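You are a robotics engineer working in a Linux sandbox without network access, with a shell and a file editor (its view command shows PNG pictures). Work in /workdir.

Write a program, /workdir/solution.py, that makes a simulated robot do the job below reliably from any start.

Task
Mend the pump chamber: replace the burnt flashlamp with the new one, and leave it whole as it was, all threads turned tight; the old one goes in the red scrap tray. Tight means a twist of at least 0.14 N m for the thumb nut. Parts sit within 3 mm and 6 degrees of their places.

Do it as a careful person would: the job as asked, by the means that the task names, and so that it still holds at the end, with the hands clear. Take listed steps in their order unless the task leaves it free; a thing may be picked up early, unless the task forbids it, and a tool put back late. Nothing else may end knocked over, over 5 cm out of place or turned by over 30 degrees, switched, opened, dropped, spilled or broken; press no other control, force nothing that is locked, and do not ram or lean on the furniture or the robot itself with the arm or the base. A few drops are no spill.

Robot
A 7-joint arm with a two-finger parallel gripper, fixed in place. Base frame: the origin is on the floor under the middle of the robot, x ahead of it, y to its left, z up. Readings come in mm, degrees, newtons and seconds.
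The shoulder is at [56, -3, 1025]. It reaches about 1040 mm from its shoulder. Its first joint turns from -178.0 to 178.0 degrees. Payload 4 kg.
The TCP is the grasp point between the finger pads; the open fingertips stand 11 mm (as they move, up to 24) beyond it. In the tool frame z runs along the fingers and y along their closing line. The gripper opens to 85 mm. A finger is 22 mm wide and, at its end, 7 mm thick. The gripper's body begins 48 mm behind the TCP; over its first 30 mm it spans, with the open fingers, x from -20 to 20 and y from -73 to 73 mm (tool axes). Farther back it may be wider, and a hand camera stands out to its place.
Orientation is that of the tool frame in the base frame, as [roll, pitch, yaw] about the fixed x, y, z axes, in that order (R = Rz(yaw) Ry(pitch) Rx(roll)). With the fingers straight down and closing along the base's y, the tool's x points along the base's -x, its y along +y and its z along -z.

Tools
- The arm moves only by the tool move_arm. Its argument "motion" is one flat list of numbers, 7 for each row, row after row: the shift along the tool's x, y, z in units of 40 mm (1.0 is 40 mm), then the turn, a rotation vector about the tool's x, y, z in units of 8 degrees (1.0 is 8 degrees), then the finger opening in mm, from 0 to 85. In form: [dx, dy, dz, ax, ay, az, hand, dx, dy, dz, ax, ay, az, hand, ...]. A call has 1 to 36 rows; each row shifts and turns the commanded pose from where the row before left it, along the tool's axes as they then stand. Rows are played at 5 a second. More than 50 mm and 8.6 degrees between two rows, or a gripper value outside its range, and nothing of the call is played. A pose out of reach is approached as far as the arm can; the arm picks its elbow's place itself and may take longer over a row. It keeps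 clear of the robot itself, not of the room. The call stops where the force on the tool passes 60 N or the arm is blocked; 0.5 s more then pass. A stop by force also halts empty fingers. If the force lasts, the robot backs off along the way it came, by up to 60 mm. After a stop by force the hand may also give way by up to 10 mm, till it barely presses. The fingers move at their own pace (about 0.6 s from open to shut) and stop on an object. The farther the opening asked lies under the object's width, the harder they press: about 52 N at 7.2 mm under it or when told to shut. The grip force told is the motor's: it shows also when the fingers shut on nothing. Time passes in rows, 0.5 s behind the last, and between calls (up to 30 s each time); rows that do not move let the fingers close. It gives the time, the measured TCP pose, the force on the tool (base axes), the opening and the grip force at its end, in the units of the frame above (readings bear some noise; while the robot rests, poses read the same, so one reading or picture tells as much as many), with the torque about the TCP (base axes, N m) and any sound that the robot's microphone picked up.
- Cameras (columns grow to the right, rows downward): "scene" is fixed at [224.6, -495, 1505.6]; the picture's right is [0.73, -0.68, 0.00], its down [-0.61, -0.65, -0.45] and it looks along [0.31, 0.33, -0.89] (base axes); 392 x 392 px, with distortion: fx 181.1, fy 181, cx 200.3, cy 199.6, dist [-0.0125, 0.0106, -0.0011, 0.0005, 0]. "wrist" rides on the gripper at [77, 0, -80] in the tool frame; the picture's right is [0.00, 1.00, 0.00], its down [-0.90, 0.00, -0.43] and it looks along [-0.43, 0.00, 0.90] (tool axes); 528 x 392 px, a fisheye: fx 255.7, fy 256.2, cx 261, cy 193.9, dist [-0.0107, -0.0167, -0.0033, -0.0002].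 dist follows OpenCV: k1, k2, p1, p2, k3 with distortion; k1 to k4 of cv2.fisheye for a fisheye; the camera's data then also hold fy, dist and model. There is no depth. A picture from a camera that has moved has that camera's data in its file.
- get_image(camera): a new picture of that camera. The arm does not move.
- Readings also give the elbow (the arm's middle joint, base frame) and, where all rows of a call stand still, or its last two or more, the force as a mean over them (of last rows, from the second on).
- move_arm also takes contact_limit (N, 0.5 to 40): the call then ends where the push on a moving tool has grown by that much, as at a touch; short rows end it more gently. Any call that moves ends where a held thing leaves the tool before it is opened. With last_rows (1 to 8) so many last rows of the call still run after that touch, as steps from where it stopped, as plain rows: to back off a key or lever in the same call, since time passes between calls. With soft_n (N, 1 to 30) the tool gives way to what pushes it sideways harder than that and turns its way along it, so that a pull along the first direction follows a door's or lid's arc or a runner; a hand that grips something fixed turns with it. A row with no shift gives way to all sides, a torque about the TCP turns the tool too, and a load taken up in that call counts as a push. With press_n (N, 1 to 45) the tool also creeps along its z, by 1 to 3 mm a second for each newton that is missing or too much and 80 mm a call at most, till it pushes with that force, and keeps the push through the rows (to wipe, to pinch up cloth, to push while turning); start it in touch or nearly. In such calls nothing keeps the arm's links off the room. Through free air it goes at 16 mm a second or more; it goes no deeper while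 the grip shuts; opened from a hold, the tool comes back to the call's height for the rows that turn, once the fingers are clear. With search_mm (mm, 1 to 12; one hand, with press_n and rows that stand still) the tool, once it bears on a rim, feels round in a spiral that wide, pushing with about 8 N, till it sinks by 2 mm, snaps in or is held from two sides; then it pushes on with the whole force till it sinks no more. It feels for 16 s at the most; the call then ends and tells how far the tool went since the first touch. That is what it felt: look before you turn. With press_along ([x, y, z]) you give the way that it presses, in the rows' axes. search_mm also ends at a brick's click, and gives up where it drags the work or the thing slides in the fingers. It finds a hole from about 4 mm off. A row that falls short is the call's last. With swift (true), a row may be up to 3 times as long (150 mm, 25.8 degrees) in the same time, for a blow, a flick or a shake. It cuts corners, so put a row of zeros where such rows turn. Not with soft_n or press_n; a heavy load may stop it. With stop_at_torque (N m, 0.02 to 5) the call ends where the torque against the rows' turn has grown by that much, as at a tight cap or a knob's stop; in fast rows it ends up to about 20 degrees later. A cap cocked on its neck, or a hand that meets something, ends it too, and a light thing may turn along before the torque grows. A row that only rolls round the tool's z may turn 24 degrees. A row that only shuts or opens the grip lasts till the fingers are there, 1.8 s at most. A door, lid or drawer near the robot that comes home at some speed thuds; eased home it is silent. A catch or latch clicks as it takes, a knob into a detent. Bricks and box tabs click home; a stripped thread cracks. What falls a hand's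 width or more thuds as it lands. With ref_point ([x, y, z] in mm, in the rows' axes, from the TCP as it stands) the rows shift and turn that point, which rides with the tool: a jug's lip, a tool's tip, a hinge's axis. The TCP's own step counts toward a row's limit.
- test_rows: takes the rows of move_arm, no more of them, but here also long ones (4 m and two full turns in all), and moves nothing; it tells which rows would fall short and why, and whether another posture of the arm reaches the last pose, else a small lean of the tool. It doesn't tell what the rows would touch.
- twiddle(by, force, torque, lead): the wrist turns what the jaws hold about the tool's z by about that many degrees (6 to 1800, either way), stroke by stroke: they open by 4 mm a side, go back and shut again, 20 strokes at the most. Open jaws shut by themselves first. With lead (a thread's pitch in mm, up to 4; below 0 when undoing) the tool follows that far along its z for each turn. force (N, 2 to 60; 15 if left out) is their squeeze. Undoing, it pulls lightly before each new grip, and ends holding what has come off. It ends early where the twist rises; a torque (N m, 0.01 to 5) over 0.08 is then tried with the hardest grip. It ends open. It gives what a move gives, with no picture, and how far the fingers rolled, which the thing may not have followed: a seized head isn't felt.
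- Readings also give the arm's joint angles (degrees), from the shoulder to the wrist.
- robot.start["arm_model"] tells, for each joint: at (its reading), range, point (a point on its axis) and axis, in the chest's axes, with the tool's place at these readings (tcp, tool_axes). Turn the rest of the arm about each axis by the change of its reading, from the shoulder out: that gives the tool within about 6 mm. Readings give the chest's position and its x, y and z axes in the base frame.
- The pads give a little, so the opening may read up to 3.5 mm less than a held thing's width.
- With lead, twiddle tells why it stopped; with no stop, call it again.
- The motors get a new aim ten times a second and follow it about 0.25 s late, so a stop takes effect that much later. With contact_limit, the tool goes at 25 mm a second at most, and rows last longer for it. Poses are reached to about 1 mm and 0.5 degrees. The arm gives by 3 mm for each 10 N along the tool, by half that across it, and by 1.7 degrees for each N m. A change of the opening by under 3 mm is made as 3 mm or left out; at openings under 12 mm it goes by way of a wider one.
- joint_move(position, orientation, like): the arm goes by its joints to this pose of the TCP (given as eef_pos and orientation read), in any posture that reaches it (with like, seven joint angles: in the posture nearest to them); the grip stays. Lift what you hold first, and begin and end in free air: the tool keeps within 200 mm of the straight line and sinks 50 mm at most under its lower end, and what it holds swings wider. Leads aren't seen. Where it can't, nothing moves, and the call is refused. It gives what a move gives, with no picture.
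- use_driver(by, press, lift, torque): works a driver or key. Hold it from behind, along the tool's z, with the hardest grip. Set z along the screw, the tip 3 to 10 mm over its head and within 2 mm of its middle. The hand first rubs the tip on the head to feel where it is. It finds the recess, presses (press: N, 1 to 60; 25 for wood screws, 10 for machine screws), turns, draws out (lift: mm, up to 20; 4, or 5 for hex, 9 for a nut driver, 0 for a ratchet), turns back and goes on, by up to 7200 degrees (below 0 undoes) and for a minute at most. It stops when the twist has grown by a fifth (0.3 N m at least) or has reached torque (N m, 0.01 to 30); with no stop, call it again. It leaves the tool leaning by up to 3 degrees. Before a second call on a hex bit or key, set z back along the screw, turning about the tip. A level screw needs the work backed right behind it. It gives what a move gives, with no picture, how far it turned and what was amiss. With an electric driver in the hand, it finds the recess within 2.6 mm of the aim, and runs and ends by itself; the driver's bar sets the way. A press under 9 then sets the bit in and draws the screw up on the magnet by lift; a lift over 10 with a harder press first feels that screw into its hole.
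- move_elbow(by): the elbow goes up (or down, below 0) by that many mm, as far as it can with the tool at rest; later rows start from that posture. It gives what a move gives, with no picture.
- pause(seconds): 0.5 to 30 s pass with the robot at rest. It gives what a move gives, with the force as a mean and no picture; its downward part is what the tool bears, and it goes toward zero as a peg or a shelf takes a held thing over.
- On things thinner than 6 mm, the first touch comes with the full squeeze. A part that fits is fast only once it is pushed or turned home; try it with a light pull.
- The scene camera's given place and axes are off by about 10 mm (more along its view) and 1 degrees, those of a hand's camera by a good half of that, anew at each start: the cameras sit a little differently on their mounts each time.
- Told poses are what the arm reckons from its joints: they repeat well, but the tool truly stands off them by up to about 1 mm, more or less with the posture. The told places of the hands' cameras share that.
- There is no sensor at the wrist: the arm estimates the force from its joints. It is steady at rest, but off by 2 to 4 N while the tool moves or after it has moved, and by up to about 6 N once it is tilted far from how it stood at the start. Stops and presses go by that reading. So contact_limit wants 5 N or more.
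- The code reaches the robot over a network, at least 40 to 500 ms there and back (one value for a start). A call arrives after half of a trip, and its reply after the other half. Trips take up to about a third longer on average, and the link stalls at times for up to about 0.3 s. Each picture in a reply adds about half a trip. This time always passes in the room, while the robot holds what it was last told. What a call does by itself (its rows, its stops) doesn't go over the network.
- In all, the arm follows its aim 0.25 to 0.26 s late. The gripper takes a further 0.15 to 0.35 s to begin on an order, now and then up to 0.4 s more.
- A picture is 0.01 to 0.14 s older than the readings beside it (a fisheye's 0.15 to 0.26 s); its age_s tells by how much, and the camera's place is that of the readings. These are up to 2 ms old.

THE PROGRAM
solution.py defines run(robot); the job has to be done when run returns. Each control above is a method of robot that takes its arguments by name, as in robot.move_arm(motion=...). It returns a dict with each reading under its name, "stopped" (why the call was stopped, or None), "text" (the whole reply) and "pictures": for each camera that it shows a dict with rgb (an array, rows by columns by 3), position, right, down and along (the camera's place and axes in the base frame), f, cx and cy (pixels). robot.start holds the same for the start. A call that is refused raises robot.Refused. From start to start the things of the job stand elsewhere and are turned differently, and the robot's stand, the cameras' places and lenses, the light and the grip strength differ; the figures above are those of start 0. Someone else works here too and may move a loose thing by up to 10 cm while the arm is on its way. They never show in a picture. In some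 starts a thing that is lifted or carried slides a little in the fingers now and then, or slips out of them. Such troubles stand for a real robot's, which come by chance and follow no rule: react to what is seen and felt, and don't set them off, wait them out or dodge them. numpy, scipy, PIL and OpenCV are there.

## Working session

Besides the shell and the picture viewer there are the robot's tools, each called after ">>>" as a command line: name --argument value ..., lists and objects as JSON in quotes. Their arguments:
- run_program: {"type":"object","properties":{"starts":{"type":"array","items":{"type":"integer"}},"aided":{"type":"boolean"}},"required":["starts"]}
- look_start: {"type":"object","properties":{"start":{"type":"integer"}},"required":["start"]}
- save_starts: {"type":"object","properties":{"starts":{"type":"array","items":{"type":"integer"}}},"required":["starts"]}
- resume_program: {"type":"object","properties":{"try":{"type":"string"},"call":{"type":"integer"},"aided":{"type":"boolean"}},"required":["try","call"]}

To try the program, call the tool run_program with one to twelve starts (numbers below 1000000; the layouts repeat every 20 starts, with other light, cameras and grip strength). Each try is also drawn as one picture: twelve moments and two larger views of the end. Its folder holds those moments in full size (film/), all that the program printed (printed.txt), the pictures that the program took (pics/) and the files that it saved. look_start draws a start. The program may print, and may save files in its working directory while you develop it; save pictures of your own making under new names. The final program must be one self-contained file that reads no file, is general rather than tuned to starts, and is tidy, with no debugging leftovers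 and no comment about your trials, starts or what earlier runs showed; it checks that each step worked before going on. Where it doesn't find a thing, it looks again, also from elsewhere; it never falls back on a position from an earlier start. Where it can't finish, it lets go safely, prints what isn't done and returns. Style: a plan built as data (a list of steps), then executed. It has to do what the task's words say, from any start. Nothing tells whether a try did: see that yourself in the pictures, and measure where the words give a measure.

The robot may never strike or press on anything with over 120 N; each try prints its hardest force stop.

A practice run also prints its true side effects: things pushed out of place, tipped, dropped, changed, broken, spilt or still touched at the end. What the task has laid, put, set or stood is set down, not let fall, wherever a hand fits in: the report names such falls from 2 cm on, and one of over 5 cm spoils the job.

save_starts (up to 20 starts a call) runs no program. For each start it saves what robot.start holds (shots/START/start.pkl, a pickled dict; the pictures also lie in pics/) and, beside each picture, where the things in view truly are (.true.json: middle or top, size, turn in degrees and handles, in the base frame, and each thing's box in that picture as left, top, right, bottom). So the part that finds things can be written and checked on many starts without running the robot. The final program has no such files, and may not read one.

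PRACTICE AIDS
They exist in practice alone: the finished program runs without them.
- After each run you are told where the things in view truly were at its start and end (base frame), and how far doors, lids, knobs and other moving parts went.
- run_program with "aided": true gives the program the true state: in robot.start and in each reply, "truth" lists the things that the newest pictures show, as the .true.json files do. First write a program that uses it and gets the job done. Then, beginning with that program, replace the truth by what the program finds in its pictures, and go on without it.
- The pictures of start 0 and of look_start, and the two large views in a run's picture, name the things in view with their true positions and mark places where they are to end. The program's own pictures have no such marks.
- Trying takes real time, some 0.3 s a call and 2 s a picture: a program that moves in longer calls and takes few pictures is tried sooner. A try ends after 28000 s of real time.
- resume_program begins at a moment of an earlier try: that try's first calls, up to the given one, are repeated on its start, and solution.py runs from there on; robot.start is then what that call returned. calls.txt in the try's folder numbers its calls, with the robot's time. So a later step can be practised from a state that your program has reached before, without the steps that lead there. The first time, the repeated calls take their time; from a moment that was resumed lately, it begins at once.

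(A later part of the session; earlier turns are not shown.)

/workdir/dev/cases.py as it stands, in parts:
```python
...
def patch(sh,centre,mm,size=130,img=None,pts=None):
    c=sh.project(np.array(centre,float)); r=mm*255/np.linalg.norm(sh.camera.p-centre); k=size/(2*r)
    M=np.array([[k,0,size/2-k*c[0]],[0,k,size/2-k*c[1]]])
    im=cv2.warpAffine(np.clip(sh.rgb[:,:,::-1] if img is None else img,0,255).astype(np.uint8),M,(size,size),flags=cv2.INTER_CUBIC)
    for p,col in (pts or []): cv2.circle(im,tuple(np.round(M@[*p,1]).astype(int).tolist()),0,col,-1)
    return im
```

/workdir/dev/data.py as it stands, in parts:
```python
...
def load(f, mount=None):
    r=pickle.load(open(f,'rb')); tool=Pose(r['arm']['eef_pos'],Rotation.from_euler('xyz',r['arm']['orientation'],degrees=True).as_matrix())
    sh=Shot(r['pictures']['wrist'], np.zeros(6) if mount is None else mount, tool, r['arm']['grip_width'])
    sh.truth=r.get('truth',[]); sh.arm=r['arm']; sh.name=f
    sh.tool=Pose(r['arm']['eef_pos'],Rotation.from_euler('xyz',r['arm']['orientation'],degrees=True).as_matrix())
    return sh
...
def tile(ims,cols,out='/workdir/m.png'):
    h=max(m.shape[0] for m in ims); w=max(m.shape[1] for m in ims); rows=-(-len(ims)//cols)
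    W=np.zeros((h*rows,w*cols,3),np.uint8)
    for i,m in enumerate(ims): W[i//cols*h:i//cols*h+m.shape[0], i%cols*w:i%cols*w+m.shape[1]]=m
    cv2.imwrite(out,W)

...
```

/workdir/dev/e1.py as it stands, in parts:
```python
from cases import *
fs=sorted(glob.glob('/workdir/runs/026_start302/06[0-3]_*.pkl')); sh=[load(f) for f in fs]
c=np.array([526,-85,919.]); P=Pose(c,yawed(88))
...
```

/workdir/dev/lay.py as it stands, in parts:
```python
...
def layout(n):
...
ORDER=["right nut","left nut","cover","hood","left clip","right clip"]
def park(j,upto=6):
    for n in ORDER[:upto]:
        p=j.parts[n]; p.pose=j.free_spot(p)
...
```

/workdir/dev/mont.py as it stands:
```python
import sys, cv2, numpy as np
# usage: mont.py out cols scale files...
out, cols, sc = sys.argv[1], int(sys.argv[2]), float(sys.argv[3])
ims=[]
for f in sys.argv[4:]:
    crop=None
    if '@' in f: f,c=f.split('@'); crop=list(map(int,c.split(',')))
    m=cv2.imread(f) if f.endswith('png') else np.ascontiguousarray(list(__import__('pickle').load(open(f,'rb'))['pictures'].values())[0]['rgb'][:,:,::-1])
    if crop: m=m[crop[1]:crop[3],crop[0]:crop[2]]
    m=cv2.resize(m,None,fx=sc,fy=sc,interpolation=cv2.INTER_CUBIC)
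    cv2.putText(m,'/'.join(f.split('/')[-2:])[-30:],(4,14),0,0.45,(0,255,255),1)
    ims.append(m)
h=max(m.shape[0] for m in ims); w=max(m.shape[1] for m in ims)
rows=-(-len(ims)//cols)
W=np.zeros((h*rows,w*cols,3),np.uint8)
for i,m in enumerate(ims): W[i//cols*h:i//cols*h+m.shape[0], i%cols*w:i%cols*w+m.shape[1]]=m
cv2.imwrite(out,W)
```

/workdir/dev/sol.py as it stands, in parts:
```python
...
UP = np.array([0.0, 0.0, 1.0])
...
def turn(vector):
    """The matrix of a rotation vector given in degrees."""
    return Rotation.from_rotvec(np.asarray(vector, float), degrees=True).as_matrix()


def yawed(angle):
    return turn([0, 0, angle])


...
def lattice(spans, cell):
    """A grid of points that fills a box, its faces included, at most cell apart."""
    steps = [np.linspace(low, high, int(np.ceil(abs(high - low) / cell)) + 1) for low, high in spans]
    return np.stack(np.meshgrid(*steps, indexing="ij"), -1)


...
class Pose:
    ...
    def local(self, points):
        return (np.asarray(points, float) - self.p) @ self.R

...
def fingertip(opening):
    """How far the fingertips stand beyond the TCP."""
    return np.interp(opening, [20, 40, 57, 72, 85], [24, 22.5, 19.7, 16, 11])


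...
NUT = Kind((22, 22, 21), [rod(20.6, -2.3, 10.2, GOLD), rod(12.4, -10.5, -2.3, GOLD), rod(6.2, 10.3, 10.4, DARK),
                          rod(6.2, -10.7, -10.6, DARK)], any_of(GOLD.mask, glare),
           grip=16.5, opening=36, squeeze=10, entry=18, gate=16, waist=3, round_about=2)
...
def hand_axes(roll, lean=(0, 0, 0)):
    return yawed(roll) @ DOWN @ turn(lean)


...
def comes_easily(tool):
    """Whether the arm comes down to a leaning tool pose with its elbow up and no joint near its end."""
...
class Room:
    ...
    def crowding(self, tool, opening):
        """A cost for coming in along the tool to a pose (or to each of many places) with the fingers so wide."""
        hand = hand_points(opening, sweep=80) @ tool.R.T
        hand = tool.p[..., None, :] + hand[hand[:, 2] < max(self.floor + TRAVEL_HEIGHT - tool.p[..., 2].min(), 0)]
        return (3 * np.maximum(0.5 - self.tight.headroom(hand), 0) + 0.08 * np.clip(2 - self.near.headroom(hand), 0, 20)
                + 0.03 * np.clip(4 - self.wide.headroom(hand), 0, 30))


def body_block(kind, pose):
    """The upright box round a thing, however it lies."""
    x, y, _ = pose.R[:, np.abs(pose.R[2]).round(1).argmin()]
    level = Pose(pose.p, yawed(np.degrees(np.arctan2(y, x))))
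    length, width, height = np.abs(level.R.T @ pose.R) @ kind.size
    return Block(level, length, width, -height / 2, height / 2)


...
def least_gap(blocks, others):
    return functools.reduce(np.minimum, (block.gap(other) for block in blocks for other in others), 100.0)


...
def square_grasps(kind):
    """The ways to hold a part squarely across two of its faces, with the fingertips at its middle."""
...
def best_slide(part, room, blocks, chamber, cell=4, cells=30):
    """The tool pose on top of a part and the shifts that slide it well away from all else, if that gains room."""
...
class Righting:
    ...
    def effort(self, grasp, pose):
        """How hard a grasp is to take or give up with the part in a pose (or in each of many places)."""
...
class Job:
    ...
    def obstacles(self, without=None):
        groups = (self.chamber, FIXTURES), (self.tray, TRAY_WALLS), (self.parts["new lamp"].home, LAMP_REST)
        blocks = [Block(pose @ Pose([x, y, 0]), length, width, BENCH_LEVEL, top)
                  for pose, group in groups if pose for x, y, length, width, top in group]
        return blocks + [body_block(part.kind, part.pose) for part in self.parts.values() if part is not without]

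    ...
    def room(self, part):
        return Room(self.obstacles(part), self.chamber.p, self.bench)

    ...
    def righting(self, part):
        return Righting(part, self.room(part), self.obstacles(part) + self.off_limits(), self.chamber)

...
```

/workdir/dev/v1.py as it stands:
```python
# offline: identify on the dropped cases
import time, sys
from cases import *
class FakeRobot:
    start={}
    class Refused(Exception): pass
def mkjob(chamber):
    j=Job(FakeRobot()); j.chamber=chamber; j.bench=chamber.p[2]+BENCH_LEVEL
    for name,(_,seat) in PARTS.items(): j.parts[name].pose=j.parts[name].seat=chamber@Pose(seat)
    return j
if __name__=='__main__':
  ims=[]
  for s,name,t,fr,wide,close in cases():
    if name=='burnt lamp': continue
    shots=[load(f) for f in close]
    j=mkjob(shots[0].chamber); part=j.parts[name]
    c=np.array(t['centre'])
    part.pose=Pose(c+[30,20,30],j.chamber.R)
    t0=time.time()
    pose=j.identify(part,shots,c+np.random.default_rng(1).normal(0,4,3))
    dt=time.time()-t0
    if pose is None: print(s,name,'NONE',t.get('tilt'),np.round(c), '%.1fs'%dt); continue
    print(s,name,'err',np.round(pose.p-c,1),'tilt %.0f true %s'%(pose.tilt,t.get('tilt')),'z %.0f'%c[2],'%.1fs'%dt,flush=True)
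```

View /workdir/m.png

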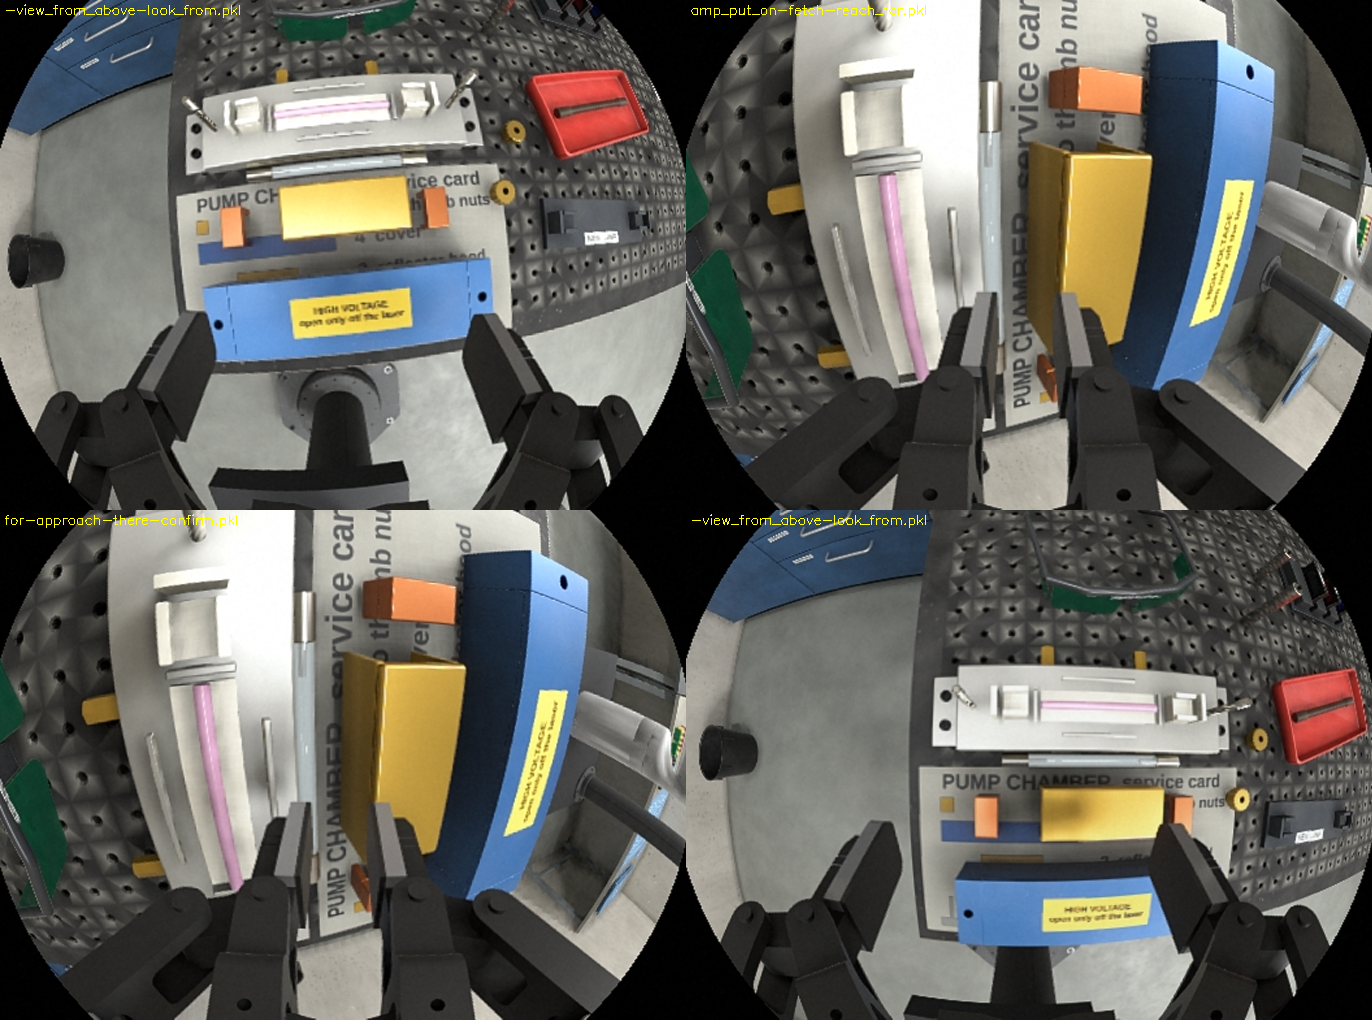

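```bash
cd /workdir; L=runs/026_start303/log.txt; n=$(grep -n "INJECTED put_on-rightnut" $L | cut -d: -f1); tail -n +$n $L | grep -E "TROUBLE|truth \('(right|thumb|red|scrap)|TOUCH|approach.go|drag|pick_up.set_fingers|confirm.fit|STEP" | cut -c1-170 | sed 's/stopped in row.*/STOP/' | head -120
```

```text
!!! TROUBLE put_on-rightnut injected
        truth ('thumb nut', (545.0, -323.0, 911.0), 115.0, 90)
  fit approach.there.confirm.fit share 0.54 step [0.0 -0.1 -0.4 0.2 0.0 -0.0] at [544.6 -323.3 911.5] yaw 155.8 
    fetch.reach_for.approach.go 2275.9 [547.7 -322.2 981.2] [-179.9 -0.1 -159.5] F [-1 0 1] w 38.0 0.0  
  fit approach.there.confirm.fit share 0.51 step [0.0 0.1 -0.2 0.1 0.0 -0.0] at [544.4 -323.3 911.5] yaw 155.8 
    fetch.reach_for.approach.go 2279.8 [547.8 -323.7 944.6] [-179.4 0.1 -159.0] F [-0 -1 1] w 38.0 0.0 STOP
  fit reach_for.approach.confirm.fit share 0.39 step [0.0 0.6 1.4 0.1 0.0 -0.0] at [545.5 -322.2 911.5] yaw 155.8 
    fetch.reach_for.approach.go 2282.7 [547.6 -323.2 990.3] [-179.4 0.1 -159.0] F [1 -2 -3] w 38.0 0.1  
  fit approach.there.confirm.fit share 0.51 step [0.0 -0.5 -0.1 -1.1 -0.0 0.0] at [544.9 -323.6 911.6] yaw 21.8 
    fetch.reach_for.approach.go 2341.5 [563.9 -314.9 978.8] [179.9 -15.1 -157.1] F [1 -1 -0] w 29.6 0.0  
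  fit approach.there.confirm.fit share 0.51 step [0.0 0.4 -0.0 0.2 0.0 -0.0] at [544.7 -323.2 911.5] yaw 21.8 
    fetch.reach_for.approach.go 2345.3 [555.7 -319.0 943.2] [-179.7 -15.0 -157.1] F [-1 0 2] w 29.6 0.0 STOP
  fit reach_for.approach.confirm.fit share 0.48 step [-0.0 -0.1 -0.6 0.3 0.0 -0.0] at [544.2 -323.6 911.6] yaw 21.8 
    fetch.reach_for.approach.go 2348.0 [566.2 -314.5 987.3] [-179.8 -15.0 -157.1] F [-0 0 -1] w 29.6 0.1  
  fit approach.there.confirm.fit share 0.61 step [0.0 -0.3 -0.1 -0.4 -0.0 0.0] at [544.8 -323.5 911.5] yaw 23.0 
    fetch.reach_for.approach.go 2407.2 [547.8 -322.1 981.3] [-180.0 0.4 -156.6] F [-1 -1 -0] w 38.4 0.1  
  fit approach.there.confirm.fit share 0.54 step [0.0 0.4 0.3 -0.3 -0.0 0.0] at [544.9 -323.0 911.5] yaw 23.0 
    fetch.reach_for.approach.go 2411.1 [549.2 -323.4 944.7] [-179.3 -0.1 -156.5] F [-0 -0 1] w 38.4 0.0 STOP
  fit reach_for.approach.confirm.fit share 0.41 step [0.0 0.5 1.0 1.0 0.0 -0.0] at [545.6 -322.2 911.5] yaw 23.0 
    fetch.reach_for.approach.go 2413.9 [548.8 -323.2 990.7] [-179.4 -0.1 -156.6] F [-1 1 -3] w 38.4 0.2  
  fit approach.there.confirm.fit share 0.46 step [0.0 -0.0 -0.0 -0.5 -0.0 -0.0] at [544.7 -323.3 911.6] yaw 22.8 
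    fetch.reach_for.approach.go 2469.3 [530.4 -329.8 978.8] [-179.9 -14.9 23.2] F [-0 -2 -0] w 38.4 0.1  
  fit approach.there.confirm.fit share 0.49 step [-0.0 0.1 0.6 -0.8 -0.0 -0.0] at [545.2 -323.0 911.6] yaw 22.8 
    fetch.reach_for.approach.go 2473.1 [541.4 -327.7 943.6] [179.2 -15.1 24.1] F [-2 -0 1] w 38.4 0.0 STOP
  fit reach_for.approach.confirm.fit share 0.54 step [-0.0 0.3 -0.2 -0.8 -0.0 -0.0] at [544.9 -322.8 911.6] yaw 22.8 
    fetch.reach_for.approach.go 2475.9 [529.8 -332.2 988.0] [179.3 -15.1 24.1] F [1 -0 -2] w 38.4 0.1  
  fit approach.there.confirm.fit share 0.58 step [0.0 -0.5 -0.2 -0.3 -0.0 -0.0] at [545.1 -323.6 911.5] yaw 0.0 
    fetch.reach_for.approach.go 2541.8 [565.0 -314.6 978.8] [-180.0 -15.4 -156.3] F [-1 -0 1] w 29.6 0.0  
  fit approach.there.confirm.fit share 0.58 step [-0.0 0.1 -0.7 0.2 0.0 0.0] at [544.5 -323.8 911.6] yaw 0.0 
    fetch.reach_for.approach.go 2545.7 [555.3 -319.4 943.4] [-179.7 -14.7 -156.0] F [-0 -1 0] w 29.6 0.2 STOP
  fit reach_for.approach.confirm.fit share 0.52 step [-0.0 0.2 0.2 -0.2 -0.0 -0.0] at [544.6 -323.5 911.6] yaw 0.0 
    fetch.reach_for.approach.go 2548.5 [565.8 -314.5 987.2] [-179.7 -14.7 -156.0] F [-1 0 -1] w 30.0 0.0  
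  fit approach.there.confirm.fit share 0.42 step [0.0 0.4 0.4 2.3 0.0 0.0] at [545.2 -322.3 911.6] yaw -141.9 
    fetch.reach_for.approach.go 2610.8 [531.7 -326.8 978.2] [179.9 15.3 -159.9] F [-1 -1 -0] w 38.4 0.1  
  fit approach.there.confirm.fit share 0.33 step [0.0 0.3 -0.5 2.4 0.0 0.0] at [544.7 -322.2 911.5] yaw -141.9 
    fetch.reach_for.approach.go 2614.3 [541.1 -325.7 943.7] [-179.3 14.9 -161.8] F [-2 -0 -0] w 38.4 0.0 STOP
  fit reach_for.approach.confirm.fit share 0.24 step [0.0 0.0 1.4 -0.9 -0.0 -0.0] at [546.0 -321.7 911.5] yaw -141.9 
    fetch.reach_for.approach.go 2617.1 [529.6 -329.4 988.1] [-179.4 14.9 -161.8] F [0 -0 -2] w 38.4 0.0  
  fit approach.there.confirm.fit share 0.50 step [0.0 -0.0 -0.0 -0.6 -0.0 -0.0] at [544.9 -323.0 911.6] yaw 21.4 
    fetch.reach_for.approach.go 2672.8 [530.5 -328.4 979.1] [-180.0 -15.1 22.3] F [0 -1 -1] w 37.6 0.1  
  fit approach.there.confirm.fit share 0.61 step [-0.1 0.2 0.6 -0.9 -0.0 -0.0] at [545.4 -322.6 911.6] yaw 21.4 
    fetch.reach_for.approach.go 2676.5 [542.0 -325.8 944.2] [179.3 -15.3 23.4] F [-1 -1 1] w 37.6 0.0 STOP
        truth ('red scrap tray', (503.0, -427.0, 904.0), -115.0, None)
        truth ('scrap tray', (503.0, -427.0, 911.0), -115.0, 0)
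  fit reach_for.approach.confirm.fit share 0.53 step [-0.0 0.3 0.0 -0.3 -0.0 -0.0] at [545.3 -322.3 911.6] yaw 21.4 
    fetch.reach_for.approach.go 2679.2 [530.3 -331.2 988.5] [179.4 -15.3 23.4] F [0 -0 -1] w 37.6 0.0  
  fit approach.there.confirm.fit share 0.56 step [0.0 -0.7 0.0 -0.4 -0.0 -0.0] at [545.6 -323.2 911.5] yaw -166.5 
    fetch.reach_for.approach.go 2743.3 [564.8 -314.7 977.9] [-179.7 -15.3 -156.9] F [-0 -2 2] w 30.4 0.1  
  fit approach.there.confirm.fit share 0.55 step [0.0 0.7 -0.1 -0.4 -0.0 -0.0] at [545.3 -322.6 911.5] yaw -166.5 
    fetch.reach_for.approach.go 2747.3 [555.7 -319.9 943.3] [-179.1 -14.7 -155.9] F [-1 0 1] w 30.4 0.2 STOP
        truth ('red scrap tray', (503.0, -428.0, 904.0), -115.0, None)
        truth ('scrap tray', (503.0, -428.0, 911.0), -115.0, 0)
  fit reach_for.approach.confirm.fit share 0.62 step [0.0 -0.0 -0.3 1.4 0.0 0.0] at [545.0 -322.8 911.5] yaw -166.5 
    fetch.reach_for.approach.go 2750.1 [565.9 -314.9 987.0] [-179.2 -14.7 -155.9] F [-0 0 -3] w 30.4 0.0  
  fit approach.there.confirm.fit share 0.64 step [0.0 -0.3 0.0 -1.1 0.0 -0.0] at [545.3 -323.0 911.6] yaw 23.8 
    fetch.reach_for.approach.go 2811.9 [548.5 -322.0 980.9] [179.9 0.1 -154.7] F [1 -1 0] w 37.6 0.0  
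  fit approach.there.confirm.fit share 0.39 step [0.0 0.2 -0.4 -0.5 0.0 -0.0] at [544.9 -323.0 911.5] yaw 23.8 
    fetch.reach_for.approach.go 2815.6 [547.7 -322.2 944.6] [-179.6 0.2 -154.7] F [-0 -0 -0] w 37.6 0.1 STOP
  fit reach_for.approach.confirm.fit share 0.37 step [0.0 0.5 1.4 1.8 -0.0 0.0] at [545.9 -321.9 911.5] yaw 23.8 
    fetch.reach_for.approach.go 2818.3 [547.2 -322.3 990.6] [-179.6 0.2 -154.7] F [-1 -0 -2] w 37.6 0.1  
  fit approach.there.confirm.fit share 0.57 step [0.0 0.4 0.4 -0.6 0.0 -0.0] at [545.6 -322.2 911.6] yaw -156.5 
    fetch.reach_for.approach.go 2871.8 [548.1 -321.2 981.2] [179.9 0.2 24.4] F [1 -0 1] w 38.4 0.0  
  fit approach.there.confirm.fit share 0.72 step [-0.0 -0.0 -0.1 -0.3 0.0 -0.0] at [545.5 -322.2 911.6] yaw -156.5 
    fetch.reach_for.approach.go 2875.7 [549.3 -322.8 944.5] [179.6 -0.3 24.4] F [-1 -1 1] w 38.4 0.1 STOP
  fit reach_for.approach.confirm.fit share 0.65 step [-0.0 0.0 0.1 -0.3 0.0 -0.0] at [545.6 -322.2 911.6] yaw -156.5 
    fetch.reach_for.approach.go 2878.5 [548.9 -323.0 990.1] [179.7 -0.3 24.4] F [-0 0 -2] w 38.4 0.0  
!!! TROUBLE put_on-rightnut the fingers do not get round the right nut
  fit approach.there.confirm.fit share 0.50 step [0.0 0.6 1.2 2.6 -0.0 0.0] at [546.2 -321.6 911.6] yaw 23.4 
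    fetch.reach_for.approach.go 2943.9 [532.4 -326.6 978.9] [179.7 15.0 -159.4] F [0 -2 -0] w 37.6 0.1  
  fit approach.there.confirm.fit share 0.50 step [0.0 0.2 0.2 1.7 0.0 0.0] at [546.3 -321.4 911.5] yaw 23.4 
    fetch.reach_for.approach.go 2947.8 [542.2 -325.8 944.0] [-178.8 15.5 -160.6] F [-2 -0 1] w 37.6 0.0 STOP
  fit reach_for.approach.confirm.fit share 0.28 step [0.0 0.0 0.4 -0.5 -0.0 -0.0] at [546.7 -321.3 911.5] yaw 23.4 
    fetch.reach_for.approach.go 2950.5 [530.1 -329.3 987.7] [-178.8 15.5 -160.6] F [1 0 -2] w 37.6 0.0  
  fit approach.there.confirm.fit share 0.27 step [-0.0 0.4 2.8 -0.2 0.0 -0.0] at [547.7 -321.3 911.6] yaw 180.0 
    fetch.reach_for.approach.go 3014.4 [518.2 -334.2 972.7] [180.0 30.2 -157.2] F [1 -1 0] w 38.0 0.0  
  fit approach.there.confirm.fit share 0.24 step [-0.0 0.4 1.0 1.1 -0.0 0.0] at [548.5 -320.5 911.6] yaw 180.0 
    fetch.reach_for.approach.go 3018.3 [537.4 -327.5 941.9] [-179.0 30.2 -157.9] F [1 -2 -2] w 38.0 0.1 STOP
        truth ('thumb nut', (546.0, -322.0, 911.0), 115.0, 90)
        truth ('red scrap tray', (505.0, -427.0, 904.0), -115.0, None)
        truth ('scrap tray', (505.0, -427.0, 911.0), -115.0, 0)
  fit reach_for.approach.confirm.fit share 0.10 step [0.1 0.4 -4.3 -0.2 0.0 -0.0] at [544.3 -321.7 911.5] yaw 180.0 
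    fetch.reach_for.approach.go 3021.1 [515.0 -335.4 981.9] [-179.1 30.2 -157.9] F [0 -1 -3] w 37.6 0.1  
  fit approach.there.confirm.fit share 0.59 step [0.0 0.2 0.2 0.3 -0.0 0.0] at [546.1 -321.6 911.6] yaw -8.6 
    fetch.reach_for.approach.go 3080.3 [516.6 -334.1 972.2] [-179.9 -30.2 23.2] F [0 -1 0] w 37.6 0.1  
  fit approach.there.confirm.fit share 0.49 step [-0.0 0.0 0.0 -0.8 0.0 -0.0] at [546.1 -321.6 911.6] yaw -8.6 
    fetch.reach_for.approach.go 3084.2 [534.9 -328.4 940.6] [178.9 -30.1 24.1] F [-0 -0 -3] w 37.6 0.1 STOP
        truth ('thumb nut', (546.0, -321.0, 911.0), 115.0, 90)
        truth ('red scrap tray', (506.0, -426.0, 904.0), -116.0, None)
        truth ('scrap tray', (506.0, -426.0, 911.0), -116.0, 0)
  fit reach_for.approach.confirm.fit share 0.40 step [0.0 0.7 0.6 -0.3 0.0 -0.0] at [546.4 -320.6 911.6] yaw -8.6 
    fetch.reach_for.approach.go 3086.9 [514.0 -337.3 980.4] [179.0 -30.1 24.1] F [2 -1 -3] w 37.6 0.0  
  fit approach.there.confirm.fit share 0.57 step [0.0 -0.6 -0.1 -1.4 0.0 -0.0] at [546.7 -321.5 911.6] yaw 104.6 
    fetch.reach_for.approach.go 3153.2 [566.9 -313.1 979.7] [-179.8 -15.1 -157.5] F [-0 -2 -0] w 29.6 0.0  
  fit approach.there.confirm.fit share 0.60 step [0.0 0.4 -0.1 -0.4 0.0 -0.0] at [546.5 -321.2 911.5] yaw 104.6 
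    fetch.reach_for.approach.go 3157.0 [556.8 -316.6 943.2] [-179.4 -14.9 -156.9] F [0 0 0] w 29.6 0.0 STOP
  fit reach_for.approach.confirm.fit share 0.56 step [-0.0 -0.1 -0.5 0.5 -0.0 0.0] at [546.1 -321.4 911.6] yaw 104.6 
    fetch.reach_for.approach.go 3159.7 [567.5 -312.3 987.9] [-179.5 -14.8 -156.9] F [-1 -1 -2] w 29.6 0.0  
  fit approach.there.confirm.fit share 0.29 step [-0.0 0.1 0.6 -1.4 -0.0 0.0] at [547.0 -320.7 911.6] yaw 0.0 
    fetch.reach_for.approach.go 3216.9 [549.5 -319.7 981.4] [-179.8 -0.1 24.3] F [-1 -2 0] w 38.4 0.0  
  fit approach.there.confirm.fit share 0.76 step [0.0 0.3 0.1 0.9 0.0 -0.0] at [547.0 -320.3 911.6] yaw 0.0 
    fetch.reach_for.approach.go 3220.8 [550.2 -321.2 944.4] [179.5 -0.4 23.8] F [-1 -0 0] w 38.4 0.0 STOP
  fit reach_for.approach.confirm.fit share 0.71 step [-0.0 -0.3 -0.2 -0.2 -0.0 0.0] at [547.0 -320.7 911.6] yaw 0.0 
    fetch.reach_for.approach.go 3223.7 [550.1 -321.4 990.2] [179.5 -0.4 23.8] F [-0 -2 -2] w 38.4 0.0  
  fit approach.there.confirm.fit share 0.38 step [0.0 0.0 -0.1 0.3 0.0 -0.0] at [546.5 -321.0 911.6] yaw 21.7 
    fetch.reach_for.approach.go 3283.0 [532.6 -327.5 978.9] [180.0 -15.0 21.6] F [0 -2 0] w 37.6 0.1  
  fit approach.there.confirm.fit share 0.50 step [-0.0 -0.1 0.2 -0.1 -0.0 0.0] at [546.8 -320.9 911.6] yaw 21.7 
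    fetch.reach_for.approach.go 3286.8 [544.3 -323.7 944.2] [179.0 -15.3 22.1] F [-1 -1 -0] w 37.6 0.0 STOP
        truth ('thumb nut', (547.0, -320.0, 911.0), 115.0, 90)
        truth ('red scrap tray', (507.0, -426.0, 904.0), -116.0, None)
        truth ('scrap tray', (507.0, -426.0, 911.0), -116.0, 0)
  fit reach_for.approach.confirm.fit share 0.54 step [-0.0 0.4 0.7 -0.5 -0.0 0.0] at [547.3 -320.3 911.6] yaw 21.7 
    fetch.reach_for.approach.go 3289.6 [532.2 -329.1 987.5] [179.2 -15.3 22.1] F [1 -1 -3] w 37.6 0.1  
  fit approach.there.confirm.fit share 0.44 step [0.0 -0.2 -0.2 -0.7 -0.0 -0.0] at [546.8 -320.6 911.6] yaw 27.5 
    fetch.reach_for.approach.go 3356.3 [549.8 -319.6 981.5] [-179.9 -0.2 -159.9] F [-1 -2 0] w 37.6 0.1  
  fit approach.there.confirm.fit share 0.47 step [0.0 0.1 0.0 -0.4 -0.0 -0.0] at [546.8 -320.5 911.5] yaw 27.5 
    fetch.reach_for.approach.go 3360.4 [550.5 -320.8 944.4] [-179.2 0.3 -158.9] F [-0 0 1] w 37.6 0.0 STOP
  fit reach_for.approach.confirm.fit share 0.33 step [0.0 1.2 0.8 1.8 0.0 0.0] at [547.2 -319.2 911.5] yaw 27.5 
    fetch.reach_for.approach.go 3363.1 [550.0 -320.2 989.9] [-179.3 0.3 -158.9] F [-1 -2 -5] w 37.6 0.0  
  fit approach.there.confirm.fit share 0.51 step [-0.0 -0.3 0.1 -1.0 0.0 -0.0] at [547.1 -320.7 911.6] yaw 21.9 
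    fetch.reach_for.approach.go 3420.4 [528.9 -275.0 960.5] [179.9 -45.1 -67.1] F [-2 -0 -2] w 29.3 0.2  
```

```bash
cd /workdir; d=runs/026_start303; n=$(grep -n "INJECTED put_on-rightnut" $d/log.txt | cut -d: -f1); tail -n +$n $d/log.txt | grep "^  pic" | head -12; grep -E "truth \('(lamp rest|scrap tray|new flash)" $d/log.txt | head -5; f=($(tail -n +$n $d/log.txt | grep "^  pic" | head -8 | awk '{print $2}')); python dev/mont.py m.png 2 1.2 $d/${f[0]}.pkl $d/${f[2]}.pkl $d/${f[5]}.pkl $d/${f[7]}.pkl
```

```text
  pic 218_put_on-rightnut_search-find_loose-views_round-look_from
  pic 219_put_on-rightnut_search-find_loose-views_round-look_from
  pic 220_put_on-rightnut_search-find_loose-views_round-look_from
  pic 221_put_on-rightnut_search-find_loose-views_round-look_from
  pic 222_put_on-rightnut_search-find_loose-views_round-look_from
  pic 223_put_on-rightnut_search-find_loose-views_round-look_from
  pic 224_put_on-rightnut_search-find_loose-views_round-look_from
  pic 225_put_on-rightnut_search-find_loose-views_round-look_from
  pic 226_put_on-rightnut_put_on-fetch-reach_for
  pic 227_put_on-rightnut_reach_for-approach-there-confirm
  pic 228_put_on-rightnut_reach_for-approach-there-confirm
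  pic 229_put_on-rightnut_fetch-reach_for-approach-confirm
        truth ('new flashlamp', (341.0, -405.0, 926.0), -87.0, 0)
        truth ('lamp rest', (341.0, -405.0, 914.0), -87.0, 0)
        truth ('scrap tray', (501.0, -427.0, 911.0), -114.0, 0)
        truth ('new flashlamp', (340.0, -405.0, 926.0), -87.0, 0)
        truth ('new flashlamp', (417.0, -405.0, 906.0), -88.0, 108)
```

View /workdir/m.png

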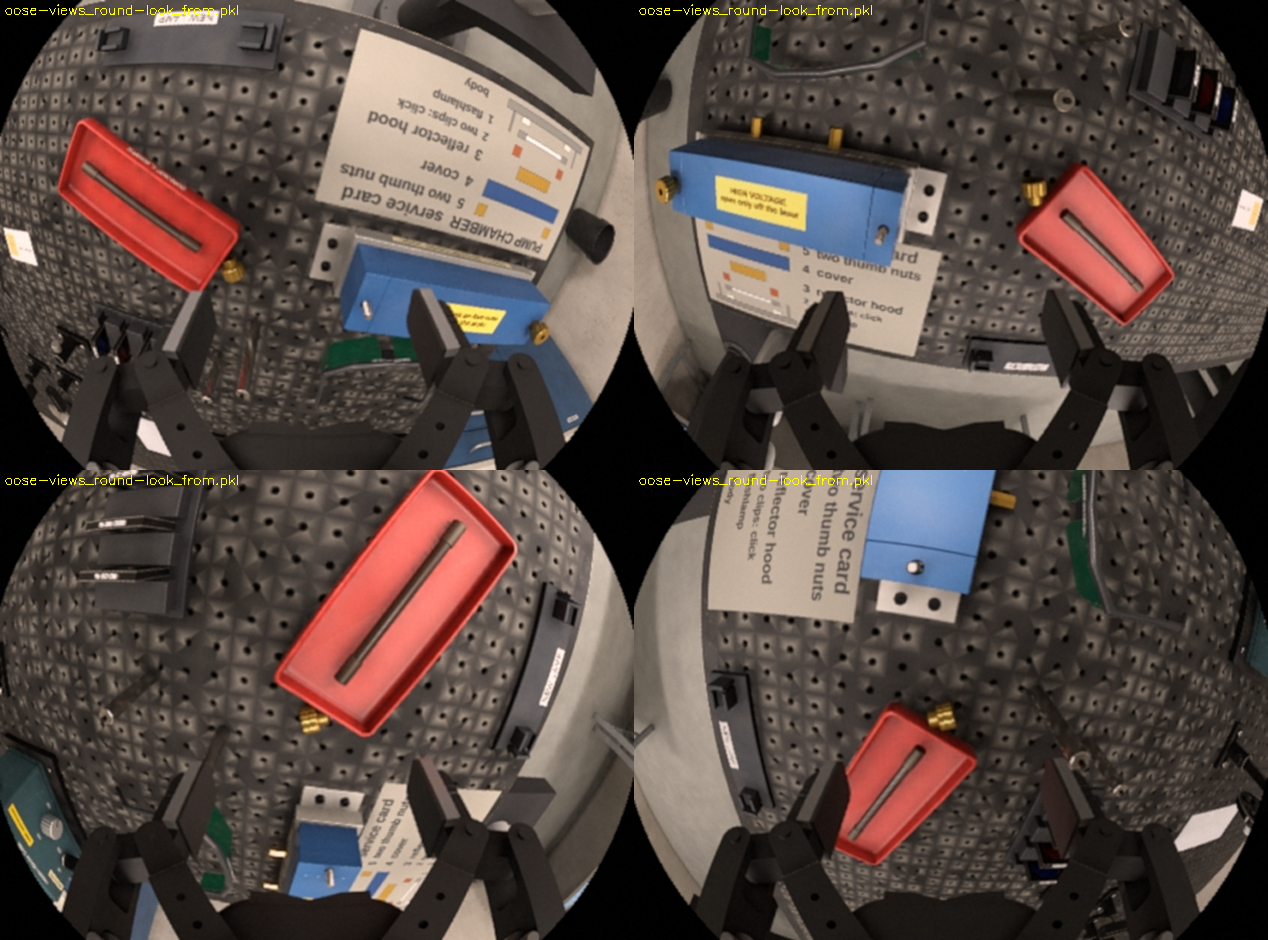

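```bash
cd /workdir; d=runs/026_start303; grep -E "fit (find_tray|scrap|.*find_on_bench).*share 0\.[5-9]|fit .*scrap.fit|share 1.00 .*find_on" $d/log.txt | cut -c1-170 | head; grep -c drag $d/log.txt; cat dev/lay.py; cat dev/d7.py | head -40
```

```text
  fit find_tray.find_on_bench.find_level.fit share 0.89 step [0.4 -1.7 -0.1 0.0 0.0 -4.2] at [501.7 -427.8 911.5] yaw 65.8 
  fit find_new_lamp.find_on_bench.find_level.fit share 0.76 step [-4.6 -0.7 -0.4 0.0 0.0 1.2] at [340.8 -404.8 925.7] yaw 93.2 
  fit scrap.fit share 0.89 step [0.4 0.8 0.6 0.0 0.0 -0.1] at [501.1 -427.2 912.1] yaw 65.7 
  fit scrap.set_down.check_load.fit share 0.82 step [1.4 0.2 -0.4 0.0 -0.1 -0.0] at [502.1 -426.6 936.1] yaw 65.6 
  fit scrap.confirm.fit share 0.68 step [-0.5 0.0 -0.4 -0.0 0.0 -0.1] at [501.5 -428.3 910.2] yaw 66.1 
  fit find_tray.find_on_bench.find_level.fit share 0.90 step [-2.8 3.6 -0.3 0.0 0.0 2.1] at [510.4 -435.8 911.3] yaw 62.1 
2
import json,time,sys
from v1 import *
def layout(n):
    d=json.load(open(f'/workdir/shots/{n}/pics/000_scene.true.json'))
    d=d['things'] if isinstance(d,dict) else d
    d2=json.load(open(f'/workdir/shots/{n}/pics/000_wrist.true.json')); d2=d2['things'] if isinstance(d2,dict) else d2
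    T={t['name']:t for t in d+d2}
    if 'scrap tray' not in T and 'red scrap tray' in T: r=T['red scrap tray']; T['scrap tray']={'centre':[*r['top'][:2],911],'yaw':r['yaw']}
    if 'scrap tray' not in T or 'new flashlamp' not in T or 'chamber cover' not in T: return None
    c=T['chamber cover']; ch=Pose(c['centre'],yawed(c['yaw']))
    if ch.local(SHOULDER)[1]<0: ch=ch.nudged([0,0,0,0,0,180])
    j=mkjob(ch); j.parts['new lamp'].seat=j.parts['burnt lamp'].seat
    t=T['scrap tray']; j.tray=Pose(t['centre'],yawed(t['yaw']))
    l=T['new flashlamp']; p=j.parts['new lamp']; p.pose=p.home=Pose(l['centre'],yawed(l['yaw']))
    return j
ORDER=["right nut","left nut","cover","hood","left clip","right clip"]
def park(j,upto=6):
    for n in ORDER[:upto]:
        p=j.parts[n]; p.pose=j.free_spot(p)
if __name__=='__main__':
  for k in (NUT,COVER,HOOD,CLIP): print(k.size,len(square_grasps(k)))
  for n in range(20):
    j=layout(n)
    if j is None: print(n,'-'); continue
    park(j)
    out=[]
    for name in ORDER[::-1]:
        p=j.parts[name]; t0=time.time(); g=j.choose_grasp(p); out.append('%s:%s'%(name.replace(' ',''),'plain' if g.plain else 'OTHER')+' '+str(np.round(j.chamber.local(p.pose.p)[:2]).astype(int)))
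        p.pose=p.seat
    print(n,np.round(j.chamber.p[:2]),*out,flush=True)
import glob,re,numpy as np,collections
import matplotlib; 
```

```bash
cd /workdir/dev; cat v1.py | head -30; cat > f1.py <<'E'
from lay import *
j=layout(3); print(j.chamber.p,j.tray.p,j.tray.yaw)
j.tray=Pose([501.7,-427.8,911.5],yawed(65.8))
p=j.parts['right nut']; j.parts['burnt lamp'].pose=Pose([501,-428,910],yawed(66)); j.parts['new lamp'].pose=j.parts['new lamp'].seat
for a in (-114,66):
  p.pose=Pose([544.6,-323.3,911.5],yawed(a+90+90)@turn([0,90,0])); print(j.tray.local(p.pose.p), p.pose.R[:,2])
  r=j.righting(p); room=j.room(p)
  opts=sorted(((float(r.effort(g,p.pose)),float(af),i) for i,(g,af) in enumerate(zip(square_grasps(NUT),r.after_grasp))),key=lambda o:o[0]+o[1])[:6]
  for e,af,i in opts:
    g=square_grasps(NUT)[i]; t=p.pose@g.pose; print(round(e,1),round(af,1),'close',np.round(g.pose.R[:,1]),'z',np.round(t.R[:,2],2),round(float(room.crowding(t,g.opening)),1))
  print(best_slide(p,room,j.obstacles(p),j.chamber))
E
python f1.py
```

```text
# offline: identify on the dropped cases
import time, sys
from cases import *
class FakeRobot:
    start={}
    class Refused(Exception): pass
def mkjob(chamber):
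    j=Job(FakeRobot()); j.chamber=chamber; j.bench=chamber.p[2]+BENCH_LEVEL
    for name,(_,seat) in PARTS.items(): j.parts[name].pose=j.parts[name].seat=chamber@Pose(seat)
    return j
if __name__=='__main__':
  ims=[]
  for s,name,t,fr,wide,close in cases():
    if name=='burnt lamp': continue
    shots=[load(f) for f in close]
    j=mkjob(shots[0].chamber); part=j.parts[name]
    c=np.array(t['centre'])
    part.pose=Pose(c+[30,20,30],j.chamber.R)
    t0=time.time()
    pose=j.identify(part,shots,c+np.random.default_rng(1).normal(0,4,3))
    dt=time.time()-t0
    if pose is None: print(s,name,'NONE',t.get('tilt'),np.round(c), '%.1fs'%dt); continue
    print(s,name,'err',np.round(pose.p-c,1),'tilt %.0f true %s'%(pose.tilt,t.get('tilt')),'z %.0f'%c[2],'%.1fs'%dt,flush=True)
[ 510. -110.  950.] [ 501. -427.  911.] -114.00000000000001
[112.90225029   3.70700405   0.        ] [4.06736643e-01 9.13545458e-01 2.22044605e-16]
3.7 8.0 close [0. 1. 0.] z [ 0.  0. -1.] 1.5
3.8 8.0 close [-0. -1. -0.] z [ 0.  0. -1.] 1.6
15.6 7.9 close [0. 1. 0.] z [ 0.11  0.24 -0.97] 13.5
15.6 7.9 close [-0. -1. -0.] z [ 0.11  0.24 -0.97] 13.5
27.0 8.2 close [0. 1. 0.] z [ 0.2   0.46 -0.87] 24.6
27.0 8.2 close [-0. -1. -0.] z [ 0.2   0.46 -0.87] 24.6
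None
[112.90225029   3.70700405   0.        ] [-4.06736643e-01 -9.13545458e-01  2.22044605e-16]
29.9 7.9 close [0. 1. 0.] z [-0.11 -0.24 -0.97] 27.8
29.9 7.9 close [-0. -1. -0.] z [-0.11 -0.24 -0.97] 27.8
38.2 8.0 close [-0. -1. -0.] z [ 0.  0. -1.] 36.0
38.3 8.0 close [0. 1. 0.] z [-0. -0. -1.] 36.1
38.4 8.1 close [0. 0. 1.] z [-0. -0. -1.] 36.1
46.8 7.7 close [0. 1. 0.] z [ 0.11  0.24 -0.97] 44.8
None
```

```bash
cd /workdir/dev; cat >> f1.py <<'E'
part=p; chamber=j.chamber; blocks=j.obstacles(p); cell=4; cells=30
shifts = lattice([(-cell * cells, cell * cells)] * 2 + [(0, 0)], cell)[:, :, 0] @ chamber.R.T
places, start = Pose(part.pose.p + shifts, part.pose.R), (cells, cells)
gap = least_gap([body_block(part.kind, places)], blocks)
print('gap',gap[start], gap[20:41:2,20:41:2].round())
height = body_block(part.kind, part.pose).high - part.pose.p[2] + fingertip(0)
for roll in (90,180,270,0):
    tool = Pose(places.p + height * UP, hand_axes(chamber.yaw + roll))
    print(roll,comes_easily(tool)[start], room.crowding(tool,0)[start])
E
python f1.py | tail -17; grep -n drag ../runs/026_start303/log.txt | cut -c1-200
```

```text
46.8 7.7 close [0. 1. 0.] z [ 0.11  0.24 -0.97] 44.8
None
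gap 2.3639170958317663 [[ -7. -14. -21. -28. -31. -34. -37. -41. -44. -40. -32.]
 [-10. -14. -17. -20. -24. -27. -30. -33. -37. -36. -29.]
 [ -3.  -6. -10. -13. -16. -20. -23. -26. -29. -33. -26.]
 [  4.   1.  -2.  -6.  -9. -12. -16. -19. -22. -25. -22.]
 [ 11.   8.   5.   2.  -2.  -5.  -8. -11. -15. -18. -19.]
 [ 19.  15.  12.   9.   6.   2.  -1.  -4.  -7. -11. -14.]
 [ 16.  21.  19.  16.  13.  10.   6.   3.  -0.  -3.  -7.]
 [ 13.  21.  27.  24.  20.  17.  14.  10.   7.   4.   1.]
 [ 13.  21.  29.  31.  28.  24.  21.  18.  14.  11.   8.]
 [ 13.  21.  29.  30.  28.  28.  28.  25.  22.  18.  15.]
 [ 14.  21.  29.  26.  20.  20.  20.  20.  20.  20.  20.]]
90 True 15.775
180 True 56.205000000000005
270 False 1.7799999999999998
0 True 56.205000000000005
356:    fetch.reach_for.slide_free.drag 757.7 [403.0 -366.7 934.8] [179.5 -0.4 -0.1] F [0 -5 9] w 0.0 36.1  
1044:    fetch.reach_for.slide_free.drag 1491.2 [428.9 -111.6 964.6] [179.9 0.2 -0.1] F [-4 -2 9] w 0.0 36.1  
```

```bash
cd /workdir/runs; ls -d 01[4-9]_* 02*_* | grep -v "^015\|^018" | while read d; do [ -f $d/log.txt ] && grep -h "TROUBLE" $d/log.txt | grep -E "slipped|no longer" | sed "s/^/$d /"; done | awk '{print $4}' | sort | uniq -c; ls -d 01[4-9]_* 02*_* | grep -v "^015\|^018" | while read d; do [ -f $d/log.txt ] && echo $d; done | wc -l
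```

```text
      1 put_on-cover
      2 put_on-hood
      1 put_on-leftclip
      1 put_on-leftnut
      2 put_on-newlamp
      1 put_on-rightclip
      1 put_on-rightnut
      1 scrap-burntlamp
      3 take_off-cover
      3 take_off-rightclip
      1 take_off-rightnut
60
```

```bash
cd /workdir/dev; cat e1.py; cat > f2.py <<'E'
from v1 import *
fs=sorted(glob.glob('/workdir/runs/026_start302/06[0-3]_*.pkl')); shots=[load(f) for f in fs]
t=[t for s in shots for t in s.truth if 'clip' in t['name']]; print(t[:3])
c=[np.array(x['centre']) for x in t if x['centre'][2]<930][0]
ims=[]
for s in shots: ims.append(patch(s,c,32,260))
for s in shots:
    hsv=cv2.cvtColor(s.rgb,cv2.COLOR_RGB2HSV); h=((hsv[...,0]+10)%360)*6
    ims.append(patch(s,c,32,260,img=np.dstack([h]*3)))
for s in shots:
    g=(s.rgb[...,1]-s.rgb[...,2])*3+60
    ims.append(patch(s,c,32,260,img=np.dstack([g]*3)))
tile(ims,4)
E
python f2.py
```

```text
from cases import *
fs=sorted(glob.glob('/workdir/runs/026_start302/06[0-3]_*.pkl')); sh=[load(f) for f in fs]
c=np.array([526,-85,919.]); P=Pose(c,yawed(88))
ims=[patch(s,c,70,220) for s in sh]+[patch(s,c,70,220,img=np.repeat(CLIP.colour(s.rgb)[...,None]*255,3,2)) for s in sh]
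tile(ims,4)
print(fit(sh,CLIP.solids,P,CLIP.sigma(4,4,4,10,10,10))[1],evidence(sh,CLIP.solids,fit(sh,CLIP.solids,P,CLIP.sigma(4,4,4,10,10,10))[0]))
for s in sh[:2]:
  for p in (c+[0,0,14],[500,-106,905],[490,-60,905]):
    px=s.sample(s.project(np.array([[p]],float)))[0,0]; print(px.round(),cv2.cvtColor(px[None,None],cv2.COLOR_RGB2HSV).round(2).ravel())
[{'name': 'contact clip', 'centre': [526.0, -85.0, 919.0], 'size': [18.0, 32.0, 28.0], 'yaw': -92.0, 'tilt': 0, 'foot_top_z': [905.0, 933.0]}, {'name': 'contact clip', 'centre': [610.0, -175.0, 954.0], 'size': [18.0, 32.0, 28.0], 'yaw': -90.0, 'tilt': 0, 'foot_top_z': [940.0, 968.0]}, {'name': 'contact clip', 'centre': [526.0, -85.0, 919.0], 'size': [18.0, 32.0, 28.0], 'yaw': -92.0, 'tilt': 0, 'foot_top_z': [905.0, 933.0]}]
```

View /workdir/m.png

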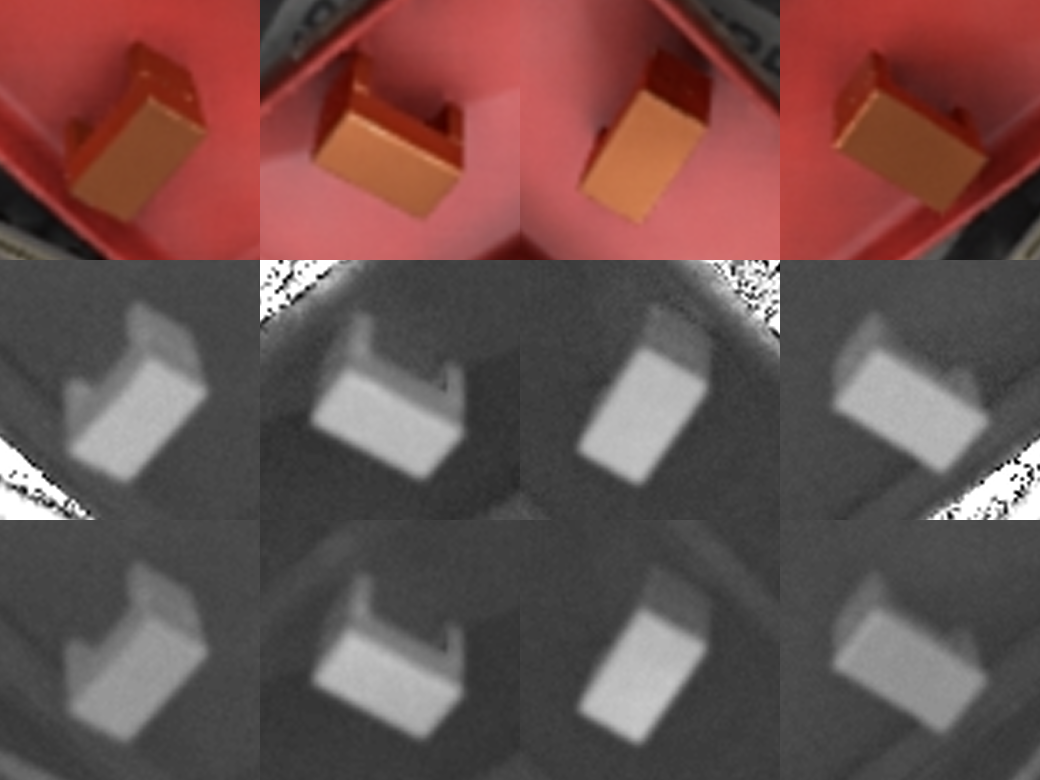

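```bash
cd /workdir/dev; cat > f3.py <<'E'
from lay import *
for n in range(20):
    j=layout(n)
    if j is None: print(n,'-'); continue
    park(j)
    L=lambda p: np.round(j.chamber.local(p.p)[:2]).astype(int).tolist()
    print(n,np.round(j.chamber.p[:2]),'tray',L(j.tray),'%.0f'%((j.tray.yaw-j.chamber.yaw+90)%180-90),'lamp',L(j.parts['new lamp'].home),*[name[:1]+name.split()[-1][:2]+str(L(j.parts[name].pose)) for name in ORDER],flush=True)
E
python f3.py
```

```text
0 [560. -10.] tray [-290, 19] 21 lamp [-288, 144] rnu[-147, 70] lnu[-159, 121] cco[1, 158] hho[1, 82] lcl[91, 86] rcl[-71, 86]
1 [610. -60.] tray [-312, 2] 14 lamp [-318, 141] rnu[-168, 43] lnu[-171, 97] cco[1, 158] hho[1, 82] lcl[91, 86] rcl[-71, 86]
2 [ 610. -110.] tray [4, 108] -17 lamp [-260, 7] rnu[-168, 43] lnu[-207, 61] cco[-221, 158] hho[-395, 139] lcl[-137, 83] rcl[-245, 80]
3 [ 510. -110.] tray [-317, 9] -24 lamp [-295, 169] rnu[-171, 34] lnu[-210, 61] cco[1, 158] hho[1, 82] lcl[91, 86] rcl[-131, 92]
4 [610. -10.] tray [-296, -22] -6 lamp [-321, 137] rnu[-168, 40] lnu[-207, 58] cco[1, 158] hho[1, 82] lcl[91, 86] rcl[-131, 92]
5 [660. -60.] tray [-312, -22] 14 lamp [-278, 111] rnu[-168, 19] lnu[-144, 73] cco[1, 158] hho[1, 82] lcl[91, 86] rcl[-71, 86]
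6 [660. -60.] tray [-291, 5] -6 lamp [-274, 163] rnu[-162, 70] lnu[-201, 85] cco[1, 158] hho[1, 82] lcl[91, 86] rcl[-71, 86]
7 [610. -60.] tray [-313, -36] -5 lamp [-285, 137] rnu[-171, 25] lnu[-210, 46] cco[1, 158] hho[1, 82] lcl[91, 86] rcl[-140, 83]
8 [510. -10.] tray [-288, -21] -6 lamp [-279, 107] rnu[-165, 58] lnu[-162, 136] cco[1, 158] hho[1, 82] lcl[91, 86] rcl[-71, 86]
9 [ 660. -110.] tray [-263, -27] -9 lamp [-281, 147] rnu[-150, 70] lnu[-189, 52] cco[1, 158] hho[1, 82] lcl[91, 86] rcl[-71, 86]
10 [560. -10.] tray [-8, 128] -1 lamp [-279, 76] rnu[-171, 4] lnu[-210, 4] cco[-362, 158] hho[-167, 166] lcl[-140, 62] rcl[-173, 59]
11 [660. -10.] tray [-291, -25] 3 lamp [-296, 124] rnu[-168, 55] lnu[-162, 109] cco[1, 158] hho[1, 82] lcl[91, 86] rcl[-71, 86]
12 [660.  90.] tray [-275, -11] -1 lamp [-266, 127] rnu[-150, 70] lnu[-186, 70] cco[1, 158] hho[1, 82] lcl[91, 86] rcl[-71, 86]
13 [ 560. -110.] tray [-295, -29] -1 lamp [-256, 141] rnu[-168, 43] lnu[-207, 58] cco[1, 158] hho[1, 82] lcl[91, 86] rcl[-131, 92]
14 [510.  40.] tray [-316, -6] 19 lamp [-301, 122] rnu[-168, 25] lnu[-171, 79] cco[1, 158] hho[1, 82] lcl[91, 86] rcl[-71, 86]
15 [460.  90.] tray [-292, -23] -9 lamp [-291, 140] rnu[-171, 49] lnu[-210, 55] cco[1, 158] hho[1, 82] lcl[91, 86] rcl[-131, 92]
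16 [510.  40.] tray [-276, -26] -11 lamp [-280, 112] rnu[-171, 46] lnu[-207, 49] cco[1, 158] hho[1, 82] lcl[91, 86] rcl[-131, 92]
17 [660. -10.] tray [-276, 18] -19 lamp [-259, 140] rnu[-150, 70] lnu[-183, 76] cco[1, 158] hho[1, 82] lcl[91, 86] rcl[-71, 86]
18 [610. -60.] tray [-275, -33] -3 lamp [-321, 126] rnu[-171, 52] lnu[-210, 55] cco[1, 158] hho[1, 82] lcl[91, 86] rcl[-131, 92]
19 [560.  40.] tray [-282, -8] 8 lamp [-295, 137] rnu[-162, 76] lnu[-162, 130] cco[1, 158] hho[1, 82] lcl[91, 86] rcl[-71, 86]
```

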